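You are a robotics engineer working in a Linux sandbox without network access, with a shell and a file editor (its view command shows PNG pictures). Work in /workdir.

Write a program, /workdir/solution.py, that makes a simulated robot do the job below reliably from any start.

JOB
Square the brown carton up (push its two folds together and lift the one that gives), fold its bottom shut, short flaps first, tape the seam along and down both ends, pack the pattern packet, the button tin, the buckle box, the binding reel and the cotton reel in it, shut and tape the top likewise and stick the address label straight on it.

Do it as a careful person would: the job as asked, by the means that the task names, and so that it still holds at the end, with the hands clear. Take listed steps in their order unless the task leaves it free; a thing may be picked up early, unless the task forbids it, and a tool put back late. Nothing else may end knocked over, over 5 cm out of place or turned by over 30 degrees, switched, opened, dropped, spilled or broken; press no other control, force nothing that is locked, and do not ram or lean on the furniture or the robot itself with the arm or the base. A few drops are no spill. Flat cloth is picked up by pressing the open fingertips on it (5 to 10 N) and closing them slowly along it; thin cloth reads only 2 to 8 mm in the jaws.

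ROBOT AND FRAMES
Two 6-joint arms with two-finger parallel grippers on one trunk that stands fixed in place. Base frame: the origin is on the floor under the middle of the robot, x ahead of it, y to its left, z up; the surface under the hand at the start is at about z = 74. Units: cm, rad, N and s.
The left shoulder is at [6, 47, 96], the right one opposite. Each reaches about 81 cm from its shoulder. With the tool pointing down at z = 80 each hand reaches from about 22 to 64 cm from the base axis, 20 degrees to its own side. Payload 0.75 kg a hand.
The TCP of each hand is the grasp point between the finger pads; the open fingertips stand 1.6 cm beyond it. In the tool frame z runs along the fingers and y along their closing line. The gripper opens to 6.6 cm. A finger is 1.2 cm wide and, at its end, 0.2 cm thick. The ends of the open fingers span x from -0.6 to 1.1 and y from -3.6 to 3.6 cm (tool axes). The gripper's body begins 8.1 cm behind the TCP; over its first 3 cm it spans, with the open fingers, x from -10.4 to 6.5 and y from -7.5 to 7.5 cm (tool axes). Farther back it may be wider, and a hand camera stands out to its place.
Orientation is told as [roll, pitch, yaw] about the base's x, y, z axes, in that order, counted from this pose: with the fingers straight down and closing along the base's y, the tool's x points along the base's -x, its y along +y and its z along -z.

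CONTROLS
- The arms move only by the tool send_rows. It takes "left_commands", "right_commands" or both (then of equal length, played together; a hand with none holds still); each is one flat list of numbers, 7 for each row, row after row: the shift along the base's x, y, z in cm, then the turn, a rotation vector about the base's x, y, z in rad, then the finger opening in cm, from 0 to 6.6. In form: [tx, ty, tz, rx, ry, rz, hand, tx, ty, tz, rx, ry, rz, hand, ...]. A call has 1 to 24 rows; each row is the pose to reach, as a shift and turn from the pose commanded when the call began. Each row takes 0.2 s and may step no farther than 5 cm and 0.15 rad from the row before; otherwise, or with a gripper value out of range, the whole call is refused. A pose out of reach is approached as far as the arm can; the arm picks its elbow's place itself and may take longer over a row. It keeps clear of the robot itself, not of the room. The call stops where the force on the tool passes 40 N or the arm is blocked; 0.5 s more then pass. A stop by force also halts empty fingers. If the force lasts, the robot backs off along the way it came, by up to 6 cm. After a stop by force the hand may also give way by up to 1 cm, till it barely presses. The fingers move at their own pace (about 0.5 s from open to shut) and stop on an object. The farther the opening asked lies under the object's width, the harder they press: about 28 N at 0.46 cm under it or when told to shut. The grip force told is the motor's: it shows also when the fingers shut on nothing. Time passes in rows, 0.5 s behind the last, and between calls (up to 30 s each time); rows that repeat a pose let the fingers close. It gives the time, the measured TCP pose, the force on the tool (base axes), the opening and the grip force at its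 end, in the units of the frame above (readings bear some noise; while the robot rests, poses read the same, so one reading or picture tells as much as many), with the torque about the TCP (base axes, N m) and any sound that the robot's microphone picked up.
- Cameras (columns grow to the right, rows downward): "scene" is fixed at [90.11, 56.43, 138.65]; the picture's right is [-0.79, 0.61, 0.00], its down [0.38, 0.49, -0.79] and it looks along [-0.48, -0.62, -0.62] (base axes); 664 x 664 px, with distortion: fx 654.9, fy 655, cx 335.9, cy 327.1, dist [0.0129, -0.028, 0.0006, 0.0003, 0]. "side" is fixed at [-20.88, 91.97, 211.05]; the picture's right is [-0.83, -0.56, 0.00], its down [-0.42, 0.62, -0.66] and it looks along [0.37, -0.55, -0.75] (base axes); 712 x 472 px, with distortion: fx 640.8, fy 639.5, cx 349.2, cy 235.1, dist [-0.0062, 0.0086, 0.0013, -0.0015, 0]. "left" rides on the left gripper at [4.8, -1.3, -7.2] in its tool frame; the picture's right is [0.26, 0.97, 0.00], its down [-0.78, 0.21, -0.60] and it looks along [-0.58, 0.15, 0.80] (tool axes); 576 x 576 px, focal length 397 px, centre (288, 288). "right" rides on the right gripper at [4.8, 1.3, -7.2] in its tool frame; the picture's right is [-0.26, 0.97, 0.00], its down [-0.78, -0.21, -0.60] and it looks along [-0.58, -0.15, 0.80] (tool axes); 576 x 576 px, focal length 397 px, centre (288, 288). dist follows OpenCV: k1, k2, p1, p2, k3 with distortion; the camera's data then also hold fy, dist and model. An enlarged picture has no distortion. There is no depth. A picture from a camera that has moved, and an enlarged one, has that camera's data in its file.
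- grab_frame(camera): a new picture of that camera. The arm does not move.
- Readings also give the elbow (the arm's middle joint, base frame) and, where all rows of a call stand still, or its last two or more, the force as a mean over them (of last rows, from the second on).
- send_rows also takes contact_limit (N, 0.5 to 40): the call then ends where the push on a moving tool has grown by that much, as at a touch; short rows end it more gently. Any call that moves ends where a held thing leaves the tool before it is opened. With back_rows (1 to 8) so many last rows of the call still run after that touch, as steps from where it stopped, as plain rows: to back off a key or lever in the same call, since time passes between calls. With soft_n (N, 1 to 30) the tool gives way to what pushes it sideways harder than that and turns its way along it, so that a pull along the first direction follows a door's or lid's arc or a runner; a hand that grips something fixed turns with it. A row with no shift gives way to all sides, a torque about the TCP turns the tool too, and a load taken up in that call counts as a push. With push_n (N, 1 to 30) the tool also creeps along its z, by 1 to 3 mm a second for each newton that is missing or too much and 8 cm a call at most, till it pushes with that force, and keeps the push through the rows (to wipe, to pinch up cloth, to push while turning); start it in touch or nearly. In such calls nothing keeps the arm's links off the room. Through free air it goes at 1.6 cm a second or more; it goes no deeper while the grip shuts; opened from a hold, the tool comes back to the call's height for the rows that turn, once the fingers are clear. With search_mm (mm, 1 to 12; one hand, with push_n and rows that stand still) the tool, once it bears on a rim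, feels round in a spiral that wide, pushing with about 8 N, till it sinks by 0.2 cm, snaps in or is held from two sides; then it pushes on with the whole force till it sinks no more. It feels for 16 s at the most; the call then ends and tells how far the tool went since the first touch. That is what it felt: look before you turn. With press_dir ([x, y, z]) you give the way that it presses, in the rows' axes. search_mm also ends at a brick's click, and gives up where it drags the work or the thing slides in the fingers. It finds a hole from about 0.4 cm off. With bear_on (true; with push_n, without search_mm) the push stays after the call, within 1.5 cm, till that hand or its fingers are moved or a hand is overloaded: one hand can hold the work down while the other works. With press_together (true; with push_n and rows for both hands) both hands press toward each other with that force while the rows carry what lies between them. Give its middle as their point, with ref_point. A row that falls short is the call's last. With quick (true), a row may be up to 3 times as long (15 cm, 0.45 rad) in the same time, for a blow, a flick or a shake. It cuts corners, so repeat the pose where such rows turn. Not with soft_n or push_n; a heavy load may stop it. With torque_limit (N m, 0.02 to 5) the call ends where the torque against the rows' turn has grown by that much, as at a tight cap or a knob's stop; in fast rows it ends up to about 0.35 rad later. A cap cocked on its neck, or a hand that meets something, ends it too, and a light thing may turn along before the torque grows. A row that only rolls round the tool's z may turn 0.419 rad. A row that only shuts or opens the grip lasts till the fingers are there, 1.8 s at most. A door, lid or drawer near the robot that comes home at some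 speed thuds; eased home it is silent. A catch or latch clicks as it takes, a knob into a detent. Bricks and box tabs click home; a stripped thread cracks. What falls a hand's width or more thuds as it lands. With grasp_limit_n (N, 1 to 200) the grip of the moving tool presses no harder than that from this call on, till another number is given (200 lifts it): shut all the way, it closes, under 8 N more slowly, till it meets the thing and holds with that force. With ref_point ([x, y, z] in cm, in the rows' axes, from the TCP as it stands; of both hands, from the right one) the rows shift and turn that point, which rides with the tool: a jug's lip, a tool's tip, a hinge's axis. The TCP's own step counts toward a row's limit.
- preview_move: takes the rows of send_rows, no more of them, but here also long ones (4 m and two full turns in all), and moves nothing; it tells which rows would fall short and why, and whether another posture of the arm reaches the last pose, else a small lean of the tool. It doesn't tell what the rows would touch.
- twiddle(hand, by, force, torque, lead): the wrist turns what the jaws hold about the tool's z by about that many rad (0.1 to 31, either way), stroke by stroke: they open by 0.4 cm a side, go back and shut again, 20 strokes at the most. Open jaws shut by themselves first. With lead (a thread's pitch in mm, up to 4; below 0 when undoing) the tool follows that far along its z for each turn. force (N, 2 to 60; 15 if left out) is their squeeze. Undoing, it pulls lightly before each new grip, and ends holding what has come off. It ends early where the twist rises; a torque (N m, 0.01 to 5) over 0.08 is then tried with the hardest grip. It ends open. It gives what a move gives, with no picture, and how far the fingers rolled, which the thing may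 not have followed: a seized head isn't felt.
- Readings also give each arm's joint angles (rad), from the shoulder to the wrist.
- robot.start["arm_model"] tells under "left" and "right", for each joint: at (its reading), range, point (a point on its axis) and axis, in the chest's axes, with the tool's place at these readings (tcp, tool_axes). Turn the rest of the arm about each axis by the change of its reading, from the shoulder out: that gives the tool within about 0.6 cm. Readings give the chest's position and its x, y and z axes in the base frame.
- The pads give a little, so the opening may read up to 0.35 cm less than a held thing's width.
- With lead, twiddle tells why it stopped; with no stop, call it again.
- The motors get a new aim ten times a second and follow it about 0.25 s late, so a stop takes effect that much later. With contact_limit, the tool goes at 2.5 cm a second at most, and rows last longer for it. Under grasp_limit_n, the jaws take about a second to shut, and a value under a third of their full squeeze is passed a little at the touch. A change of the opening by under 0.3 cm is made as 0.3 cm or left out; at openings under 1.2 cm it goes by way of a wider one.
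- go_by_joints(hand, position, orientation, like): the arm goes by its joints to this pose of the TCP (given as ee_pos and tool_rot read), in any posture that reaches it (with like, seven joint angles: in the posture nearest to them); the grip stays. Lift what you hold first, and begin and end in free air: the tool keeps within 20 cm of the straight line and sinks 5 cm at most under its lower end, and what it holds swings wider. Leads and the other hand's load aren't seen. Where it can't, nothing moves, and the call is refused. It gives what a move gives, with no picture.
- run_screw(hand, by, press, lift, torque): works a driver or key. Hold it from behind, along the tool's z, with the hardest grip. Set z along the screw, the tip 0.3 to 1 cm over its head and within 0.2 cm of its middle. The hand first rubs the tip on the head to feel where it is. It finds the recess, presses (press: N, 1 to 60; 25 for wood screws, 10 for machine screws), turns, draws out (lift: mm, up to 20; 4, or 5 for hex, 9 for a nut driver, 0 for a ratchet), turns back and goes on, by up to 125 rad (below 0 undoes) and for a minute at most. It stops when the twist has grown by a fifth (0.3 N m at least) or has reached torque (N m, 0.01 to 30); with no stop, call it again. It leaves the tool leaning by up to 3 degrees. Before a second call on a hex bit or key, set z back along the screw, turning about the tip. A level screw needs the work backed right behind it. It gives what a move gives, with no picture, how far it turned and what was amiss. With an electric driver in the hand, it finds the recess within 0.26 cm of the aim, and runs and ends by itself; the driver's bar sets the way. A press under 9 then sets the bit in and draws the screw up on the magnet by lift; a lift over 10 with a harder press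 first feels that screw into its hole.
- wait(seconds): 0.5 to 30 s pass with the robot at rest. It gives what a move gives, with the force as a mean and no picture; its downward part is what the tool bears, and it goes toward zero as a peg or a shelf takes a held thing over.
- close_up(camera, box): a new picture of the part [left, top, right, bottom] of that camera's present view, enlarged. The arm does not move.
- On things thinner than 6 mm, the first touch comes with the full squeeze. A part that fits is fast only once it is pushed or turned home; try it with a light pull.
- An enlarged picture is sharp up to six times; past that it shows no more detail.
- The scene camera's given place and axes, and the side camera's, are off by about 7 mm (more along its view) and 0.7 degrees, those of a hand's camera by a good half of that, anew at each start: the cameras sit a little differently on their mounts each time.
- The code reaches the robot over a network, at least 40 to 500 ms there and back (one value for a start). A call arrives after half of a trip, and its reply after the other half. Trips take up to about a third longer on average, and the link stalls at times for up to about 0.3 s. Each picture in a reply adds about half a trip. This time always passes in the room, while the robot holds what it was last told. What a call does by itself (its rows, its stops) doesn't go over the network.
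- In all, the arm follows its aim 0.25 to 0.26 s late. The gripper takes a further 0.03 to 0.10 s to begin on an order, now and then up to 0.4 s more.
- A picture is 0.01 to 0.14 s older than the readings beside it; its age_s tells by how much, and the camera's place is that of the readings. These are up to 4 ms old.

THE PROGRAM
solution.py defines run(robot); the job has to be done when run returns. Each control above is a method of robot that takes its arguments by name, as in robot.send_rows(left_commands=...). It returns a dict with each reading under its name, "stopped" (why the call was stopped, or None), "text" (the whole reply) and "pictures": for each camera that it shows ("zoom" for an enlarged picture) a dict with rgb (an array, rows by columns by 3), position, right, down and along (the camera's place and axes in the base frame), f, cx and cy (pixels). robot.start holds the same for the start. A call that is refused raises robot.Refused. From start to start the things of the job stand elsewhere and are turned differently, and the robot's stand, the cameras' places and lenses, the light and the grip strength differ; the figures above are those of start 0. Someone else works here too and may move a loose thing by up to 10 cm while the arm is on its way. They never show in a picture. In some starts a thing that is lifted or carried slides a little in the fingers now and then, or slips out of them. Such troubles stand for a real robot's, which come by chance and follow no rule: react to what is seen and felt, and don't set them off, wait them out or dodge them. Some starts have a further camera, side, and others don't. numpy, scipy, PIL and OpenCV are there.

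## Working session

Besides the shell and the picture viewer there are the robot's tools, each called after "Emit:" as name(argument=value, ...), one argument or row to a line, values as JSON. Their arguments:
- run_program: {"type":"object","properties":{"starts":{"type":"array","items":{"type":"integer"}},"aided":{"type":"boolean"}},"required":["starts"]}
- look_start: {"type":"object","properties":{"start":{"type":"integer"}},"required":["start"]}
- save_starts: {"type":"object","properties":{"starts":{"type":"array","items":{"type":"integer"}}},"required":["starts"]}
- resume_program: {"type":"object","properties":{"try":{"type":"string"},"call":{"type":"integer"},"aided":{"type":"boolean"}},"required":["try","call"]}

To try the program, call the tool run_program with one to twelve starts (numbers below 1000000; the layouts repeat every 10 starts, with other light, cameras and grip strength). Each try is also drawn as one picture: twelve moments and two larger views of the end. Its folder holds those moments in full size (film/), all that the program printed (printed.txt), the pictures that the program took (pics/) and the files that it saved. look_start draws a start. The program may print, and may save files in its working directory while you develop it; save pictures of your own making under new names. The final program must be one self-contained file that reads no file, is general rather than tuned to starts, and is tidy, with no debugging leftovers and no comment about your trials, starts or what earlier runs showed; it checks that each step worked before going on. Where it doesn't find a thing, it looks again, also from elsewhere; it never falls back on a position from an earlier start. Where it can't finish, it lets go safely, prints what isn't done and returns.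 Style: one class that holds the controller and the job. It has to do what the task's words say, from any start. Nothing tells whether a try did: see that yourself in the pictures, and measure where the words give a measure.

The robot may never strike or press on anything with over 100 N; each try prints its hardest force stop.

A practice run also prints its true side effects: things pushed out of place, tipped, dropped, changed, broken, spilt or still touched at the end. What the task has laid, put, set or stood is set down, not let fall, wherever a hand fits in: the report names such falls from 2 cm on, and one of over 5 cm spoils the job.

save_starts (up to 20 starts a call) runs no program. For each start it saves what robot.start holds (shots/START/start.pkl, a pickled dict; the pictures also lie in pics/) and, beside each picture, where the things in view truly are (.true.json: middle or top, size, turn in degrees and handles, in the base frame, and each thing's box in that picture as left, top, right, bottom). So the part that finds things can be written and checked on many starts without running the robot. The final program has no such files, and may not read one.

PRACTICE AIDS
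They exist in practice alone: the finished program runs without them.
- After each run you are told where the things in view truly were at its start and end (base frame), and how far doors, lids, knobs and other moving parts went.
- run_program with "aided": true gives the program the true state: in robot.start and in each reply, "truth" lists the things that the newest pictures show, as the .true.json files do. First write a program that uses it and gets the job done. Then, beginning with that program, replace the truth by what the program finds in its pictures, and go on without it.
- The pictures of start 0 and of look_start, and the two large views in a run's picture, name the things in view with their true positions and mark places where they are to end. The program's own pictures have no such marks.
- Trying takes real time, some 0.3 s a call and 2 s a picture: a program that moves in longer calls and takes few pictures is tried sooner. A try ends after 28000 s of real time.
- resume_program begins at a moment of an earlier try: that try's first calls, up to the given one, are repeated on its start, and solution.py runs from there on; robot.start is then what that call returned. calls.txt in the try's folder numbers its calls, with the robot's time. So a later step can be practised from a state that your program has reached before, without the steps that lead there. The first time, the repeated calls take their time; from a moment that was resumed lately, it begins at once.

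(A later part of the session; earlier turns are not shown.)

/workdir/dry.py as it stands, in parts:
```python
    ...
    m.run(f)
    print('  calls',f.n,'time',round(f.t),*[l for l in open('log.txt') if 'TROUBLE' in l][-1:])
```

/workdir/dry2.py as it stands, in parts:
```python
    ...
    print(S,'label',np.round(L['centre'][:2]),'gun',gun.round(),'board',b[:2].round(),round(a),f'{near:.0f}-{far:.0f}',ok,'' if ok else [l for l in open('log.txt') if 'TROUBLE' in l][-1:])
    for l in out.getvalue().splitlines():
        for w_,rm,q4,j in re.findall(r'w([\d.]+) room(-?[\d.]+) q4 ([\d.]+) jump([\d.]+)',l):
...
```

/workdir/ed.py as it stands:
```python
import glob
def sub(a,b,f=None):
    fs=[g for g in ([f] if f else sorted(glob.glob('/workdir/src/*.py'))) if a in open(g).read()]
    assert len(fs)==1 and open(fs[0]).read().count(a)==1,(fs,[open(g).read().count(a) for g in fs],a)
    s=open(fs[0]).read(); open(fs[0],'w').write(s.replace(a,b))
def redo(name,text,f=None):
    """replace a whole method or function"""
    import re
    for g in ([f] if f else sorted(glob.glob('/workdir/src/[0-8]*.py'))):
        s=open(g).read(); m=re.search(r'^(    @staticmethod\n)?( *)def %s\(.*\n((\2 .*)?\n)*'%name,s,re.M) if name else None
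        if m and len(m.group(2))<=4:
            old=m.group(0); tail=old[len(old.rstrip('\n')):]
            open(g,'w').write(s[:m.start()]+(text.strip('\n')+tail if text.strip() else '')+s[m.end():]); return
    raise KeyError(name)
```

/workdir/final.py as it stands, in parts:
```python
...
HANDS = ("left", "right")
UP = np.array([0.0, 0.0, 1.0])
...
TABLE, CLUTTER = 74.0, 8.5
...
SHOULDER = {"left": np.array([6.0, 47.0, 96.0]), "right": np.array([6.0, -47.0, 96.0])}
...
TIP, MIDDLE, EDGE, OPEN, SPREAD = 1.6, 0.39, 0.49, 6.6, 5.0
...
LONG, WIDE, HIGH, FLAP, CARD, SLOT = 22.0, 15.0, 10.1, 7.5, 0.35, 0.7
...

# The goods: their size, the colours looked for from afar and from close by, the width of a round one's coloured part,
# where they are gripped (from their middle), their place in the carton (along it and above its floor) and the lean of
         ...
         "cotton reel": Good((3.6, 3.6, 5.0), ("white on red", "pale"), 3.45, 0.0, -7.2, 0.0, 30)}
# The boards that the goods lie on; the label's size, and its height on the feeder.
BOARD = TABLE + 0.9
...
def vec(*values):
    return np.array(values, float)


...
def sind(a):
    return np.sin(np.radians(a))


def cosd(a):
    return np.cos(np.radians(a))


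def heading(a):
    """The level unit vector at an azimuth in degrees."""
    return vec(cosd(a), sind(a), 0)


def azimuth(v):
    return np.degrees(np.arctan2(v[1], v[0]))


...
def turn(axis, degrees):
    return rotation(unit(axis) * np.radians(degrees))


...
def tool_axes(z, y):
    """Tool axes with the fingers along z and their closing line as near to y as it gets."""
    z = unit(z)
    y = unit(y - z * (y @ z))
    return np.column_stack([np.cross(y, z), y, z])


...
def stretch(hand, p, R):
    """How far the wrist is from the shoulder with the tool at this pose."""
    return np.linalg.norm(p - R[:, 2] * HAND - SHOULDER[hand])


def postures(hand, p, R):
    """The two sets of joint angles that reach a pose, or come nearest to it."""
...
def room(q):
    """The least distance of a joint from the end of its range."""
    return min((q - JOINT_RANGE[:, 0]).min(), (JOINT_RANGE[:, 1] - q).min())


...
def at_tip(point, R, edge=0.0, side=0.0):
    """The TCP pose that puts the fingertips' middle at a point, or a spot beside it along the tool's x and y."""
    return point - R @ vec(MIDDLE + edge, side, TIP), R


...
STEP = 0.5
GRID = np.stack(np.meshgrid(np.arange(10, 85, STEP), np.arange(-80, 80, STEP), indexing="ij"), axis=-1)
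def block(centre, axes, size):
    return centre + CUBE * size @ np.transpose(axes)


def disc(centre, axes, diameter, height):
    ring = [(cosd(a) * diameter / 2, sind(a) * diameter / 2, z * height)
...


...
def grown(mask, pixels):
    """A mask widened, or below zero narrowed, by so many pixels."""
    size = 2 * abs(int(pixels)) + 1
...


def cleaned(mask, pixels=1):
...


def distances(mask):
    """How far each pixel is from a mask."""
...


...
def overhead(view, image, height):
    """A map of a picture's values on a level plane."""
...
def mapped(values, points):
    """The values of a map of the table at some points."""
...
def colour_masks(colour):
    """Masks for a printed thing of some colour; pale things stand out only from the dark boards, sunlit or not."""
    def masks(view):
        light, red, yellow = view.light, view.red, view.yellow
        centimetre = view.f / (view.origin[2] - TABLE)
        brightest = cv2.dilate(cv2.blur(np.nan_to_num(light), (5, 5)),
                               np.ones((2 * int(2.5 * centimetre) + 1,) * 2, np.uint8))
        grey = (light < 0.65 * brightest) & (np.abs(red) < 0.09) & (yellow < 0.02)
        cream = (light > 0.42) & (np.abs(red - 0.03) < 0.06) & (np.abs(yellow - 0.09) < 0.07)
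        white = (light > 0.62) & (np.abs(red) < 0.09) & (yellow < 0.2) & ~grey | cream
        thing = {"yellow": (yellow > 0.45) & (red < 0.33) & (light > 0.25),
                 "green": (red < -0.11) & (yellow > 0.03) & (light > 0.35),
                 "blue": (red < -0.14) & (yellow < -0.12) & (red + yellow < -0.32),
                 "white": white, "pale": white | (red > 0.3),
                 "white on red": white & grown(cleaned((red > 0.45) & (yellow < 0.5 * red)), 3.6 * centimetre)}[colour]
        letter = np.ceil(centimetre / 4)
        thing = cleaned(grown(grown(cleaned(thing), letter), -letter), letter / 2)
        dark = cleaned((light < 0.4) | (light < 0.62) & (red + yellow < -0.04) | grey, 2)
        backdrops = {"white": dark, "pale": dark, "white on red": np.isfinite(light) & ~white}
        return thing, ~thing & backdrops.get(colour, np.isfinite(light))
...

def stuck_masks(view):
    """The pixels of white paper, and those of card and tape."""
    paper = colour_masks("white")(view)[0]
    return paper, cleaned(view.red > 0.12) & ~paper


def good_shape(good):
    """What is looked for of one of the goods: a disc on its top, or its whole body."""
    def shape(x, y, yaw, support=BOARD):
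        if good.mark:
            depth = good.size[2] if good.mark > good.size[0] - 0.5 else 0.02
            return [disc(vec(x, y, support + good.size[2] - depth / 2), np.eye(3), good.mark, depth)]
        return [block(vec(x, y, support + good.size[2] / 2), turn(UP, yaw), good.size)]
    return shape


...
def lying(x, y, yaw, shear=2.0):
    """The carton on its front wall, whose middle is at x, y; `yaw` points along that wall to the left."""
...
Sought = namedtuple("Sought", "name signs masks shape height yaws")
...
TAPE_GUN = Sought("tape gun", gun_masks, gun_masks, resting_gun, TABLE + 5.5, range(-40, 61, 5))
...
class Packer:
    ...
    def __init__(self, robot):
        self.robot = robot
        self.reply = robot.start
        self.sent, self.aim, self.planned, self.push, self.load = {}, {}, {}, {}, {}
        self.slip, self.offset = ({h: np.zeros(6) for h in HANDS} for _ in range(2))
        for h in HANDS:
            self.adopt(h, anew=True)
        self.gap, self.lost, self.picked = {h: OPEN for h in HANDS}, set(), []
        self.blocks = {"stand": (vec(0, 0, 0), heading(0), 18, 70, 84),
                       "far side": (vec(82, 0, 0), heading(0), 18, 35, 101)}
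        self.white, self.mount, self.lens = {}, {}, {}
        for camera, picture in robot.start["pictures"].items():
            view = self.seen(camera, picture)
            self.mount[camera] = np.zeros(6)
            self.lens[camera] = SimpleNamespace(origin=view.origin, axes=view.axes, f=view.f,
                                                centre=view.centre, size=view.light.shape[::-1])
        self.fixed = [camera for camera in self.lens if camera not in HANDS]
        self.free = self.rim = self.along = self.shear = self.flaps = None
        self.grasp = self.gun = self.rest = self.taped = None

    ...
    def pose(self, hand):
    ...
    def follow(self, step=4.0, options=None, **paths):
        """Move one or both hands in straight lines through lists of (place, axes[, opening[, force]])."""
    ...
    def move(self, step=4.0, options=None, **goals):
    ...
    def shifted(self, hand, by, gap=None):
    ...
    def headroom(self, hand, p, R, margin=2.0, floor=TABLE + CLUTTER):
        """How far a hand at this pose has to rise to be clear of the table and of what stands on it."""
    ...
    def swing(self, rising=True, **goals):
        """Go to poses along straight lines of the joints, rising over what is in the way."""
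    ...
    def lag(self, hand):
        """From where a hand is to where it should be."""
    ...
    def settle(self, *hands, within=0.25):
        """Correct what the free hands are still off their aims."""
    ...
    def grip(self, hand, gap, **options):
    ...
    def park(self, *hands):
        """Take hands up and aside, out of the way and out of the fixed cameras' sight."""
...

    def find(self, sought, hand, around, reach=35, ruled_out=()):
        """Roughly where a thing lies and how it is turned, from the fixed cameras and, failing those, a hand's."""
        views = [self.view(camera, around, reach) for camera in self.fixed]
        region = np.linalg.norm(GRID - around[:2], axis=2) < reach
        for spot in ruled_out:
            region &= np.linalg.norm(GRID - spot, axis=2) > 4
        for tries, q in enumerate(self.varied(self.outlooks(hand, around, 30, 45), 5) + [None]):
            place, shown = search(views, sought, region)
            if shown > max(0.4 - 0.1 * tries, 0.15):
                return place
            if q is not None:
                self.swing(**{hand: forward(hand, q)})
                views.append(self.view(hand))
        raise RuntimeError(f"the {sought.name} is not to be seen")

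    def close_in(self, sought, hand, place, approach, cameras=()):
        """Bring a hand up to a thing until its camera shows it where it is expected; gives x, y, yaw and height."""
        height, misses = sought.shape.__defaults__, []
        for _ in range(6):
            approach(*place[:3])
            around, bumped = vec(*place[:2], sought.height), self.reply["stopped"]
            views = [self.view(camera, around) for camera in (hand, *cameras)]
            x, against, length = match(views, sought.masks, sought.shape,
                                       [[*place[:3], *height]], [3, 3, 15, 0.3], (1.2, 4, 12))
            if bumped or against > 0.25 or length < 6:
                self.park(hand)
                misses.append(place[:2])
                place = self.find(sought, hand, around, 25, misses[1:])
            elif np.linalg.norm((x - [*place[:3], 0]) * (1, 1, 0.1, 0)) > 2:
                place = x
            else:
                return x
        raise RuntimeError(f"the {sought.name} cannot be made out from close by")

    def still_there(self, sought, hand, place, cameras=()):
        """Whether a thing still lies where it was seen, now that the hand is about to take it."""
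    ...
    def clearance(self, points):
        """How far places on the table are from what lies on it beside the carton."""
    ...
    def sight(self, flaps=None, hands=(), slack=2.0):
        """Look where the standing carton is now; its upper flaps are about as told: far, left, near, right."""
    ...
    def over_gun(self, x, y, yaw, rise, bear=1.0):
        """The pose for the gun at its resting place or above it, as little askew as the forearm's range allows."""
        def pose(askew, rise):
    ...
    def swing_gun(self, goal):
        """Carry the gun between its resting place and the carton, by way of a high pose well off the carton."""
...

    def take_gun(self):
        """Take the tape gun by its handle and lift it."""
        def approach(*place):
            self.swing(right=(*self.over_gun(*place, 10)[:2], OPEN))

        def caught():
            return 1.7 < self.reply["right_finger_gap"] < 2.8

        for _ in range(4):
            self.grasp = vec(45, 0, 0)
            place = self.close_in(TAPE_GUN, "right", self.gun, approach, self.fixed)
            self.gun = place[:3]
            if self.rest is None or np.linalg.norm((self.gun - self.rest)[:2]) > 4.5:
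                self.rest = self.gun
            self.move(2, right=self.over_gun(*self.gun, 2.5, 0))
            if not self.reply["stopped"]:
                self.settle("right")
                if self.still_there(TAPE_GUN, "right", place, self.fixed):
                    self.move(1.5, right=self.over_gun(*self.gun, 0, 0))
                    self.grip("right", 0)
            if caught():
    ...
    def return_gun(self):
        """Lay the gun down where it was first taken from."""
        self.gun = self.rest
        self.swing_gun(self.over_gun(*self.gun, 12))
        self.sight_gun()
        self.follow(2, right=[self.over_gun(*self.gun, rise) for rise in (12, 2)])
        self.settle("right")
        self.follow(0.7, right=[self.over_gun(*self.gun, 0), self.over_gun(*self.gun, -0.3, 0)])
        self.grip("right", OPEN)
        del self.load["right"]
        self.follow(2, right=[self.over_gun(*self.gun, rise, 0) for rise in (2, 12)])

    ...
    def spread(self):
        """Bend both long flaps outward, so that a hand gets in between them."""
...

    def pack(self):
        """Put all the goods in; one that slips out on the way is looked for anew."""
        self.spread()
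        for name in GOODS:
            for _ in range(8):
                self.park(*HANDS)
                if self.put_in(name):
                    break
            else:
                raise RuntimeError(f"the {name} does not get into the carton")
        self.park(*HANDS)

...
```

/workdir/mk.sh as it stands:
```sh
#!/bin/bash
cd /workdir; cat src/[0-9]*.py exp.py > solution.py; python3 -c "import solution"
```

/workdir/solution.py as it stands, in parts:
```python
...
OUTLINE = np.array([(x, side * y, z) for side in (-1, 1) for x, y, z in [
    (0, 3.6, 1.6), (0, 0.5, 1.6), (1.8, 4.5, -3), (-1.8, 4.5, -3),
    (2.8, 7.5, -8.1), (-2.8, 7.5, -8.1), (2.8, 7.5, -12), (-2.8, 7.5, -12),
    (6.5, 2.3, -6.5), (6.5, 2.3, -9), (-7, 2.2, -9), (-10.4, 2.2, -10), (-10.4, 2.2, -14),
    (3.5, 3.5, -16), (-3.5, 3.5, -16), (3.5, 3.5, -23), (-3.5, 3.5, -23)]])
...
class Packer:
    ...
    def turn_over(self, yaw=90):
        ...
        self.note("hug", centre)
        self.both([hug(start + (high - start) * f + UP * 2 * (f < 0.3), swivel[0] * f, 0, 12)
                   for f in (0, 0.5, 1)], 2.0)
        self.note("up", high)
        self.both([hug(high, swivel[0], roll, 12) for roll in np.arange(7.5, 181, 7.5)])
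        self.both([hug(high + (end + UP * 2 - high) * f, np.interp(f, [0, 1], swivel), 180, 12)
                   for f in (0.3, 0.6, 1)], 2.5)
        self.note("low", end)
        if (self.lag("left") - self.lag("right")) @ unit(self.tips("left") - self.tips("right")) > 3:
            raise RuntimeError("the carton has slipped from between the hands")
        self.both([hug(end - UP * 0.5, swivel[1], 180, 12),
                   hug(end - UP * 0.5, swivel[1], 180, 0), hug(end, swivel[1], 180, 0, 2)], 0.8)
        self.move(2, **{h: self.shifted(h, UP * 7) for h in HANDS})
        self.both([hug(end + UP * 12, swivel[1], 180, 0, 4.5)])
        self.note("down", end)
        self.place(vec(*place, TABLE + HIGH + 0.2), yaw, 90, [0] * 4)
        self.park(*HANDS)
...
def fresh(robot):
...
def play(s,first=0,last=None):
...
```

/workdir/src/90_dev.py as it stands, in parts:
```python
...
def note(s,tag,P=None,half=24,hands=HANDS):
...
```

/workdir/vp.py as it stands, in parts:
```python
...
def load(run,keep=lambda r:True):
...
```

View /workdir/v/m.png

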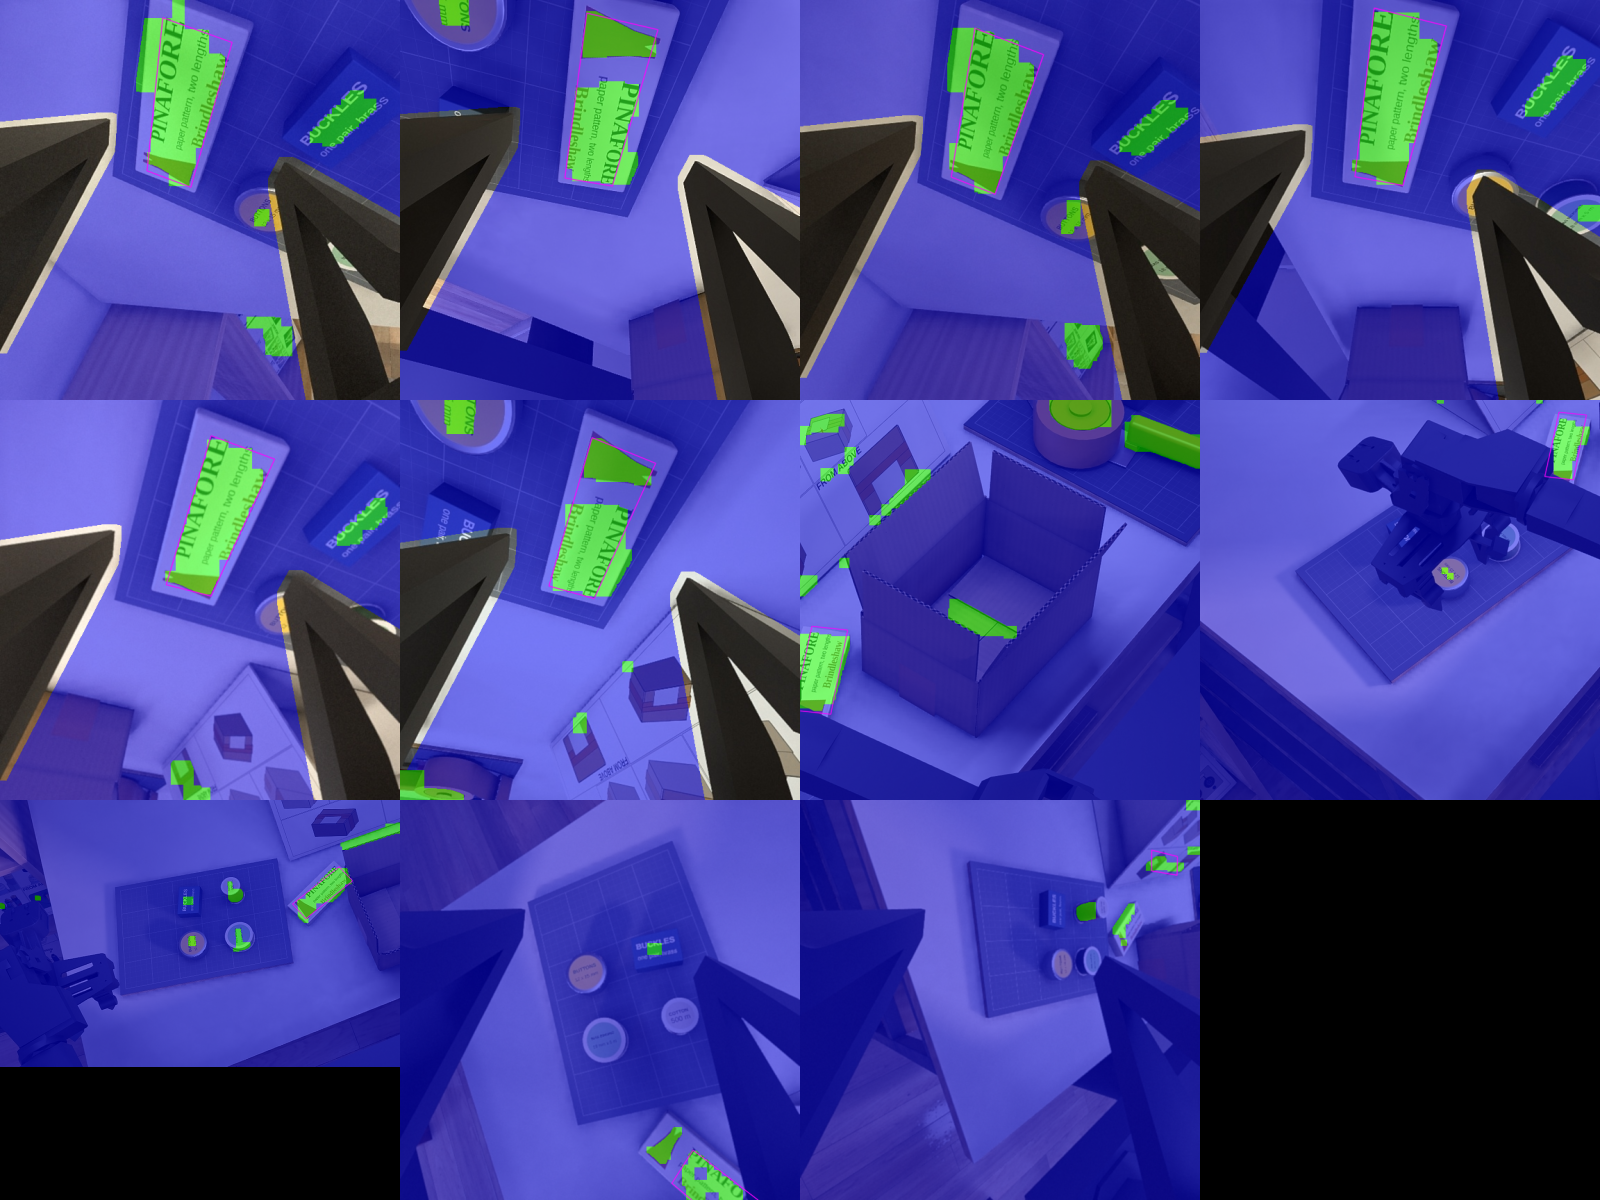

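```bash
cd /workdir && cat > /tmp/e.py <<'EOF'
from ed import *
import re
s=open('/workdir/src/00_head.py').read()
a=s.index('# The goods: their size'); b=s.index('# The boards that')
s=s[:a]+'''# The goods: their size, where they are gripped (from their middle), their place in the carton (along it and above its
# floor) and the lean of the hand there.
Good = namedtuple("Good", "size grip place level lean")
GOODS = {"pattern packet": Good((13.0, 5.6, 2.0), -1.2, 2.2, 0.0, 6),
         "button tin": Good((5.4, 5.4, 2.4), 0.0, -1.3, 2.0, 10),
         "buckle box": Good((5.6, 4.0, 2.2), 0.0, 4.9, 2.0, -5),
         "binding reel": Good((5.2, 5.2, 2.2), 0.0, -0.7, 4.4, 10),
         "cotton reel": Good((3.6, 3.6, 5.0), 0.0, -7.2, 0.0, 30)}
'''+s[b:]
open('/workdir/src/00_head.py','w').write(s)
redo('good_shape','''
def guise(name, signs, masks, part, support=BOARD, size=None):
    """One way in which one of the goods may show: by a part of it, told from the middle of its underside."""
    def shape(x, y, yaw, height=support):
        return [vec(x, y, height) + part @ turn(UP, yaw * oblong).T]

    good = GOODS[name]._replace(size=size or GOODS[name].size)
    oblong = good.size[0] != good.size[1]
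    return good, Sought(name, signs, masks, shape, support + good.size[2], range(0, 180, 10) if oblong else [0])
''')
sub('''def stuck_masks(view):''','''def ink_masks(view):
    """The pixels amid black and red print on something pale, and all others."""
    centimetre = view.f / (view.origin[2] - TABLE)
    light = np.nan_to_num(view.light)
    paper = cv2.morphologyEx(light, cv2.MORPH_CLOSE, np.ones((2 * int(0.2 * centimetre) + 3,) * 2, np.uint8))
    ink = (light < 0.78 * paper) & (paper > 0.45) | (view.red > 0.45) & (view.yellow < 0.75 * view.red)
    printed = cleaned(grown(grown(ink, centimetre), -centimetre), 0.4 * centimetre)
    return printed, ~printed & np.isfinite(view.light)


def stuck_masks(view):''')
sub('''        thing = {"yellow": (yellow''','''        crimson = (red > 0.45) & (yellow < 0.5 * red)
        thing = {"yellow": (yellow''')
sub('''                 "white": white, "pale": white | (red > 0.3),
                 "white on red": white & grown(cleaned((red > 0.45) & (yellow < 0.5 * red)), 3.6 * centimetre)}[colour]''',
'''                 "red": crimson, "white": white, "pale": white | (red > 0.3),
                 "white on red": white & grown(cleaned(crimson), 3.6 * centimetre)}[colour]''')
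s=open('/workdir/src/05_sight.py').read()
s+='''PALE, YELLOW, BLUE, GREEN, RED = map(colour_masks, ("pale", "yellow", "blue", "green", "red"))
# Each of the goods as it is laid out; then the pale ones as they show on the bare table, and the cotton reel lying.
GUISES = [guise("pattern packet", PALE, PALE, block(UP * 1.0, np.eye(3), (13.0, 5.6, 2.0))),
          guise("button tin", YELLOW, YELLOW, disc(UP * 2.39, np.eye(3), 4.3, 0.02)),
          guise("buckle box", BLUE, BLUE, block(UP * 1.1, np.eye(3), (5.6, 4.0, 2.2))),
          guise("binding reel", GREEN, GREEN, disc(UP * 2.19, np.eye(3), 4.1, 0.02)),
          guise("cotton reel", colour_masks("white on red"), PALE, disc(UP * 2.5, np.eye(3), 3.45, 5.0)),
          guise("pattern packet", ink_masks, ink_masks, block(UP * 2.0, np.eye(3), (11.6, 4.0, 0.02)), TABLE),
          guise("cotton reel", RED, RED, disc(UP * 1.8, turn(heading(0), 90), 3.2, 4.4), TABLE, (3.6, 5.0, 3.6))]
'''
open('/workdir/src/05_sight.py','w').write(s)
sub('''    def find(self, sought, hand, around, reach=35, ruled_out=()):
        """Roughly where a thing lies and how it is turned, from the fixed cameras and, failing those, a hand's."""
        views = [self.view(camera, around, reach) for camera in self.fixed]
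        region = np.linalg.norm(GRID - around[:2], axis=2) < reach
''','''    def find(self, sought, hand, around, reach=35, ruled_out=(), in_carton=False):
        """Roughly where a thing lies and how it is turned, from the fixed cameras and, failing those, a hand's."""
        views = [self.view(camera, around, reach) for camera in self.fixed]
        region = np.linalg.norm(GRID - around[:2], axis=2) < reach
        if "carton" in self.blocks:
            spots = np.abs((GRID - self.rim[:2]) @ turn(UP, azimuth(self.along))[:2, :2])
            region &= (spots < (LONG / 2, WIDE / 2)).all(axis=2) == in_carton
''')
sub('''raise RuntimeError(f"the {sought.name} is not to be seen")''','''raise LookupError(f"the {sought.name} is not to be seen")''')
sub('''raise RuntimeError(f"the {sought.name} cannot be made out from close by")''','''raise LookupError(f"the {sought.name} cannot be made out from close by")''')
sub('''self.grasp = self.gun = self.rest = self.taped = None''','''self.grasp = self.gun = self.rest = self.taped = self.fallen = None''')
redo('put_in','''
    def put_in(self, good, sought, nudge):
        """Take one of the goods from above and set it down in the carton; False if it doesn't get to its place."""
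        def putting():
            """The thing's place in the carton, the fingertips' place from there, and the tool's axes."""
            R = tool_axes(-UP * cosd(good.lean) - self.along * sind(good.lean), np.cross(self.along, UP))
            return (vec(*self.rim[:2], TABLE + 2 * CARD + good.level) + self.along * good.place,
                    self.along * good.grip + UP * max(1.5, good.size[2] - 0.8) + R[:, 2] * 0.7, R)

        def taking(x, y, yaw, support=BOARD, free=np.full(GRID.shape[:2], 9.0)):
            """Of the ways to grip the thing, the one that is easy to reach and keeps the hand clear.

            The hand leans out for a thing far off, and away from the carton for one close to that."""
            def option(T, aside, pitch):
                tips, R = vec(x, y, support) + T @ hold, T @ R_put @ turn(heading(90), pitch)
                lean = np.interp(stretch("left", *at_tip(tips, R)), [56, 61.4, 64, 68], [0, 15, 15, 27])
                tilt = turn(np.cross(UP, self.along), aside) @ turn(np.cross(tips - SHOULDER["left"], UP), lean)
                p, R = at_tip(tips, tilt @ R, side=nudge)
                q, between = postures("left", p, R)[0], mapped(free, p + np.outer((-1, 1), R @ vec(0, 3.6, 0))).min()
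                close = sum(cost for margin, cost in ((4, 2), (2.5, 5), (1.5, 12), (0.3, 30))
                            if self.headroom("left", p, R, margin, 0))
                awkward = (np.abs(q - easy).sum() + 3 * max(stretch("left", p, R) - 55, 0)
                           + 20 * max(0.45 - q[4], 0.2 - room(q), 0) + 99 * (room(q - self.offset["left"]) < 0.06))
                return close + awkward + 5 * max(1.8 - between, 0) + aside * (0.6 + lean) + abs(pitch) * 0.6, p, R

            yaws = np.arange(0, 360, 15) if len(sought.yaws) == 1 else (yaw, yaw + 180)
            options = [option(turn(UP, a - azimuth(self.along)), aside, pitch)
                       for a in yaws for aside in (0, 5, 10) for pitch in (0, -18, 18, -35, 35) if good.lean + abs(pitch) < 50]
            return min(options, key=lambda option: option[0])[1:]

        def approach(x, y, yaw):
            R = taking(x, y, yaw)[1]
            self.swing(left=(vec(x, y, sought.height) - R @ vec(-2, 0, 11), R, OPEN))

        def held():
            return min(good.size[:2]) - 0.7 < self.reply["left_finger_gap"] < good.size[1] + 0.3

        self.sight(hands=["right"])
        spot, hold, R_put = putting()
        easy = postures("left", *at_tip(spot + hold, R_put))[0]
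        around, reach = (np.mean(self.picked, axis=0), 27) if self.picked else (vec(48, 38, TABLE), 35)
        if self.fallen is not None:
            around, reach = self.fallen, 30
        place = self.close_in(sought, "left", self.find(sought, "left", around, reach), approach)
        view = self.view("left")
        coloured = np.any([masks(view)[0] for masks in (PALE, YELLOW, GREEN, BLUE)], axis=0)
        others = (overhead(view, coloured, BOARD + 2.2) > 0.5) & (self.free < 3)
        free = distances(others & (np.linalg.norm(GRID - place[:2], axis=2) > good.size[0] / 2 + 0.8)) * STEP
        support = BOARD if place[3] > BOARD - 0.5 and self.clearance(place[None]) < 3 else TABLE
        p, R = taken = taking(*place[:3], support, free)
        self.note(f"fingers free {mapped(free, p + np.outer((-1, 1), R @ vec(0, 3.6, 0)))} support {support} lean {np.degrees(np.arcsin(R[2]))[:2]} room {self.headroom('left', p, R, 1.5, 0):.1f}")
        above = self.swing(left=(p + UP * 8, R)) and self.move(2.5, left=(p + UP * 3, R))
        if above and np.linalg.norm(self.lag("left")) < 1.6:
            self.settle("left", within=0.15)
            if self.still_there(sought, "left", place) and self.move(1.0, left=(p, R)) and self.lag("left")[2] > -0.7:
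                self.grip("left", 0)
        self.note(f"{sought.name} gap {self.reply['left_finger_gap']} {self.reply['left_finger_force']}", p, 14, ["left"])
        gripped, rise = held(), UP * (HIGH + FLAP + 2 - good.level)
        if gripped and self.fallen is None:
            self.picked.append(vec(*place[:2], TABLE))
        self.load["left"] = [(block(vec(*place[:2], support + good.size[2] / 2), turn(UP, place[2]), good.size) - p) @ R]
        p, R = at_tip(spot + hold, R_put)
        over = gripped and self.move(2, left=(taken[0] + UP * 8, taken[1])) and self.swing(left=(p + rise, R))
        if over and self.follow(1.5, left=[(p + UP * 6, R), (p + UP * 3, R)]):
            self.settle("left")
            self.move(0.7, left=(p - UP * 0.1, R))
        self.note(f"put gap {self.reply['left_finger_gap']}", spot + UP * 10, 18, ["left"])
        down = over and held() and np.linalg.norm((self.pose("left")[0] - p) * (1, 1, 0.55)) < 1.5
        if over and not down and self.move(2, left=(p + rise, R)) and held():
            self.swing(left=(taken[0] + UP * 8, taken[1]))
            self.move(1.0, left=taken)
        if gripped and not held():
            self.fallen = vec(*self.tips("left")[:2], TABLE)
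        self.grip("left", min(good.size[1] + 1.4, OPEN) if down else OPEN)
        del self.load["left"]
        self.move(2, left=self.shifted("left", rise if down else UP * 6))
        return down

    def pack_one(self, name):
        """Put one of the goods in. If it slips out of the hand, look for it in all its guises, at last in the carton."""
        guises, self.fallen = [(good, sought) for good, sought in GUISES if sought.name == name], None
        for nudge in (0, 0, 0.3, -0.3) * 2:
            for good, sought in guises:
                self.park(*HANDS)
                with suppress(LookupError):
                    if self.put_in(good, sought, nudge):
                        return
                    break
            else:
                for _, sought in guises if self.fallen is not None else ():
                    with suppress(LookupError):
                        self.find(sought, "left", vec(*self.rim[:2], TABLE), 15, in_carton=True)
                        return
                raise RuntimeError(f"the {name} is not to be seen")
        raise RuntimeError(f"the {name} does not get into the carton")
''')
redo('pack','''
    def pack(self):
        self.spread()
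        for name in GOODS:
            self.pack_one(name)
        self.park(*HANDS)
''')
sub('''    def take_gun(self):
        """Take the tape gun by its handle and lift it."""''','''    def take_gun(self, fallen=False):
        """Take the tape gun by its handle and lift it."""''')
sub('''if self.rest is None or np.linalg.norm((self.gun - self.rest)[:2]) > 4.5:''','''if self.rest is None or not fallen and np.linalg.norm((self.gun - self.rest)[:2]) > 4.5:''')
sub('''        """Lay the gun down where it was first taken from."""
        self.gun = self.rest
        self.swing_gun(self.over_gun(*self.gun, 12))
''','''        """Lay the gun down where it was first taken from; if it has slipped out on the way, take it up again for that."""
        for _ in range(3):
            if self.reply["right_finger_gap"] < 1.2:
                del self.load["right"]
                self.park("right")
                self.gun = self.find(TAPE_GUN, "right", vec(*(self.rim[:2] + self.rest[:2]) / 2, TABLE))
                self.take_gun(fallen=True)
            self.swing_gun(self.over_gun(*self.rest, 12))
            if self.reply["right_finger_gap"] >= 1.2:
                break
        self.gun = self.rest
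''')
EOF
export PYTHONPATH=/workdir:$PYTHONPATH; python3 /tmp/e.py; python3 fin.py; awk 'length>120{print FNR": "$0}' final.py; ls runs/075_start2*/state_* | awk -F/ '{print $2,$3}' | awk 'NR%10==6'
```

```text
1855 lines; 4 over 120
1383:         """Lay the gun down where it was first taken from; if it has slipped out on the way, take it up again for that."""
1643:                        for a in yaws for aside in (0, 5, 10) for pitch in (0, -18, 18, -35, 35) if good.lean + abs(pitch) < 50]
1674:         self.load["left"] = [(block(vec(*place[:2], support + good.size[2] / 2), turn(UP, place[2]), good.size) - p) @ R]
1692:         """Put one of the goods in. If it slips out of the hand, look for it in all its guises, at last in the carton."""
075_start202 state_0271.pkl
075_start203 state_0264.pkl
075_start204 state_0270.pkl
075_start205 state_0263.pkl
075_start206 state_0263.pkl
075_start207 state_0266.pkl
075_start208 state_0269.pkl
075_start209 state_0263.pkl
075_start210 state_0264.pkl
075_start211 state_0269.pkl
075_start220 state_0265.pkl
```

```bash
cd /workdir && cat > /tmp/e.py <<'EOF'
from ed import *
sub('''"""Lay the gun down where it was first taken from; if it has slipped out on the way, take it up again for that."""''',
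    '''"""Lay the gun down where it was first taken from; if it slips out on the way, take it up again for that."""''')
sub('''for pitch in (0, -18, 18, -35, 35) if good.lean + abs(pitch) < 50]''','''for pitch in (0, -18, 18, -35, 35)]''')
sub('''                return close + awkward + 5 * max(1.8 - between, 0) + aside * (0.6 + lean) + abs(pitch) * 0.6, p, R
''','''                low = max(TABLE + 6.5 - (p + OUTLINE[OUTLINE[:, 2] < -6] @ R.T)[:, 2].min(), 0)
                askew = aside * (0.6 + lean) + abs(pitch) * (0.6 + low ** 2 / 25)
                return close + awkward + askew + 5 * max(1.8 - between, 0), p, R
''')
sub('''        self.load["left"] = [(block(vec(*place[:2], support + good.size[2] / 2), turn(UP, place[2]), good.size) - p) @ R]
''','''        body = block(vec(*place[:2], support + good.size[2] / 2), turn(UP, place[2]), good.size)
        self.load["left"] = [(body - p) @ R]
''')
sub('''"""Put one of the goods in. If it slips out of the hand, look for it in all its guises, at last in the carton."""''',
    '''"""Put one of the goods in. If it slips out, look for it in all its guises, last of all in the carton."""''')
EOF
export PYTHONPATH=/workdir:$PYTHONPATH; python3 /tmp/e.py; python3 fin.py
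cat > exp.py <<'EOF'
def run(robot):
    s=fresh(robot)
    play(s)
EOF
./mk.sh; sed -i 's/self.tips("right")) > 3:/self.tips("right")) > 30:/' solution.py
cat >> drymore.py <<'EOF'
    import sys
    def note(s,tag,*a,**k):
        if tag.startswith('fingers free'):
            L=sys._getframe(1).f_locals; Rr=L['R']; nominal=L['good'].lean
            got=np.degrees(np.arccos(-Rr[2,2]))
            if abs(got-abs(nominal))>1: f.tilts=getattr(f,'tilts',[])+[f"{L['sought'].name} {nominal}->{got:.0f} at {L['place'][:2].round()} room{s.headroom('left',L['p'],Rr,1.5,0):.0f}"]
    P.note=note
EOF
sed -i 's/^    for l in out.getvalue().splitlines():/    print("      tilts",getattr(f,"tilts",""))\n    for l in out.getvalue().splitlines():/' dry2.py
sed -i "s/^    print('  calls',f.n,/    print('  tilts',getattr(f,'tilts','')); print('  calls',f.n,/" dry.py
(timeout 560 python3 dry.py q 2>&1 | grep -v "HANDS\|label:" > /tmp/d0.txt & timeout 560 python3 dry2.py 0 14 2>&1 | grep -v "label:" > /tmp/d1.txt; wait); cat /tmp/d0.txt /tmp/d1.txt | cut -c1-260
```

```text
1858 lines; 0 over 120
start 0
  tilts 
  calls 330 time 687
start 1
  tilts 
  calls 335 time 698
start 2
  call 184 put_in:1717  l: w59.7 room0.38 q4 1.14 jump0.13 q=[0.97, 0.84, 0.54, -0.05, 1.81, -0.62]
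  tilts 
  calls 335 time 705
start 3
  call 149 approach:1686  l: w59.9 room0.28 q4 1.28 jump0.18 q=[0.19, 0.94, 0.68, 0.13, 1.28, -2.11]
  call 150 put_in:1705  l: w59.9 room0.23 q4 1.24 jump0.08 q=[0.26, 0.99, 0.66, 0.11, 1.24, -2.04]
  tilts ['pattern packet 6->15 at [68. 30.] room28', 'button tin 10->12 at [64. 40.] room16', 'buckle box -5->23 at [58. 33.] room0']
  calls 333 time 706
start 4
  call 156 put_in:1717  l: w59.7 room0.39 q4 0.97 jump0.15 q=[0.97, 0.84, 0.54, 0.06, 1.66, -0.59]
  tilts 
  calls 335 time 705
start 5
  tilts 
  calls 330 time 689
start 6
  call 149 approach:1686  l: w59.9 room0.37 q4 1.28 jump0.16 q=[0.14, 0.68, 1.1, 0.22, 1.28, 1.75]
  call 150 put_in:1705  l: w59.9 room0.37 q4 1.21 jump0.19 q=[0.1, 0.72, 1.16, 0.22, 1.21, 1.7]
  call 157 put_in:1717  l: w59.7 room0.38 q4 1.65 jump0.09 q=[0.97, 0.84, 0.53, 0.06, 1.65, -0.6]
  tilts ['pattern packet 6->12 at [59. 35.] room0']
  calls 335 time 706
start 7
  tilts 
  calls 336 time 707
start 8
  tilts 
  calls 335 time 702
start 9
  tilts ['button tin 10->8 at [56. 29.] room0', 'binding reel 10->28 at [62. 35.] room0']
  calls 338 time 719
0 label [ 51. -52.] gun [ 50. -39.   9.] board [44. 47.] 329 31-45 True 
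      tilts 
1 label [ 49. -38.] gun [ 47. -25.  -2.] board [60. 34.] 152 51-62 True 
      tilts ['pattern packet 6->24 at [55. 25.] room0', 'button tin 10->12 at [63. 31.] room28', 'binding reel 10->31 at [67. 39.] room0']
2 label [ 43. -52.] gun [ 39. -39.  18.] board [46. 41.] 262 33-51 True 
      tilts ['pattern packet 6->1 at [56. 40.] room0']
3 label [ 40. -53.] gun [ 36. -40.  10.] board [54. 29.] 156 47-56 True 
      tilts ['pattern packet 6->9 at [50. 19.] room0', 'button tin 10->8 at [57. 26.] room0', 'binding reel 10->24 at [61. 34.] room27']
4 label [ 58. -47.] gun [ 53. -35.  19.] board [45. 42.] 136 34-48 True 
      tilts 
5 label [ 55. -41.] gun [ 52. -28.  18.] board [49. 28.] 138 42-54 True 
      tilts ['binding reel 10->28 at [57. 30.] room0']
6 label [ 49. -51.] gun [ 47. -38.   3.] board [50. 51.] 228 37-53 True 
      tilts ['pattern packet 6->4 at [58. 43.] room0']
7 label [ 51. -39.] gun [ 47. -26.  15.] board [48. 34.] 314 37-50 True 
      tilts 
8 label [ 45. -37.] gun [ 43. -24.   7.] board [57. 48.] 141 45-59 True 
      tilts ['binding reel 10->12 at [65. 50.] room0']
9 label [ 56. -52.] gun [ 53. -39.  11.] board [57. 44.] 330 44-57 True 
      tilts ['pattern packet 6->7 at [63. 54.] room0']
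10 label [ 58. -54.] gun [ 54. -41.  22.] board [47. 39.] 49 32-50 True 
      tilts 
11 label [ 41. -48.] gun [ 37. -35.  14.] board [44. 31.] 334 37-47 True 
      tilts 
12 label [ 43. -38.] gun [ 42. -25.  10.] board [47. 35.] 83 32-50 True 
      tilts 
13 label [ 56. -40.] gun [ 52. -27.  23.] board [48. 29.] 341 42-52 True 
      tilts ['buckle box -5->9 at [53. 29.] room0']
```

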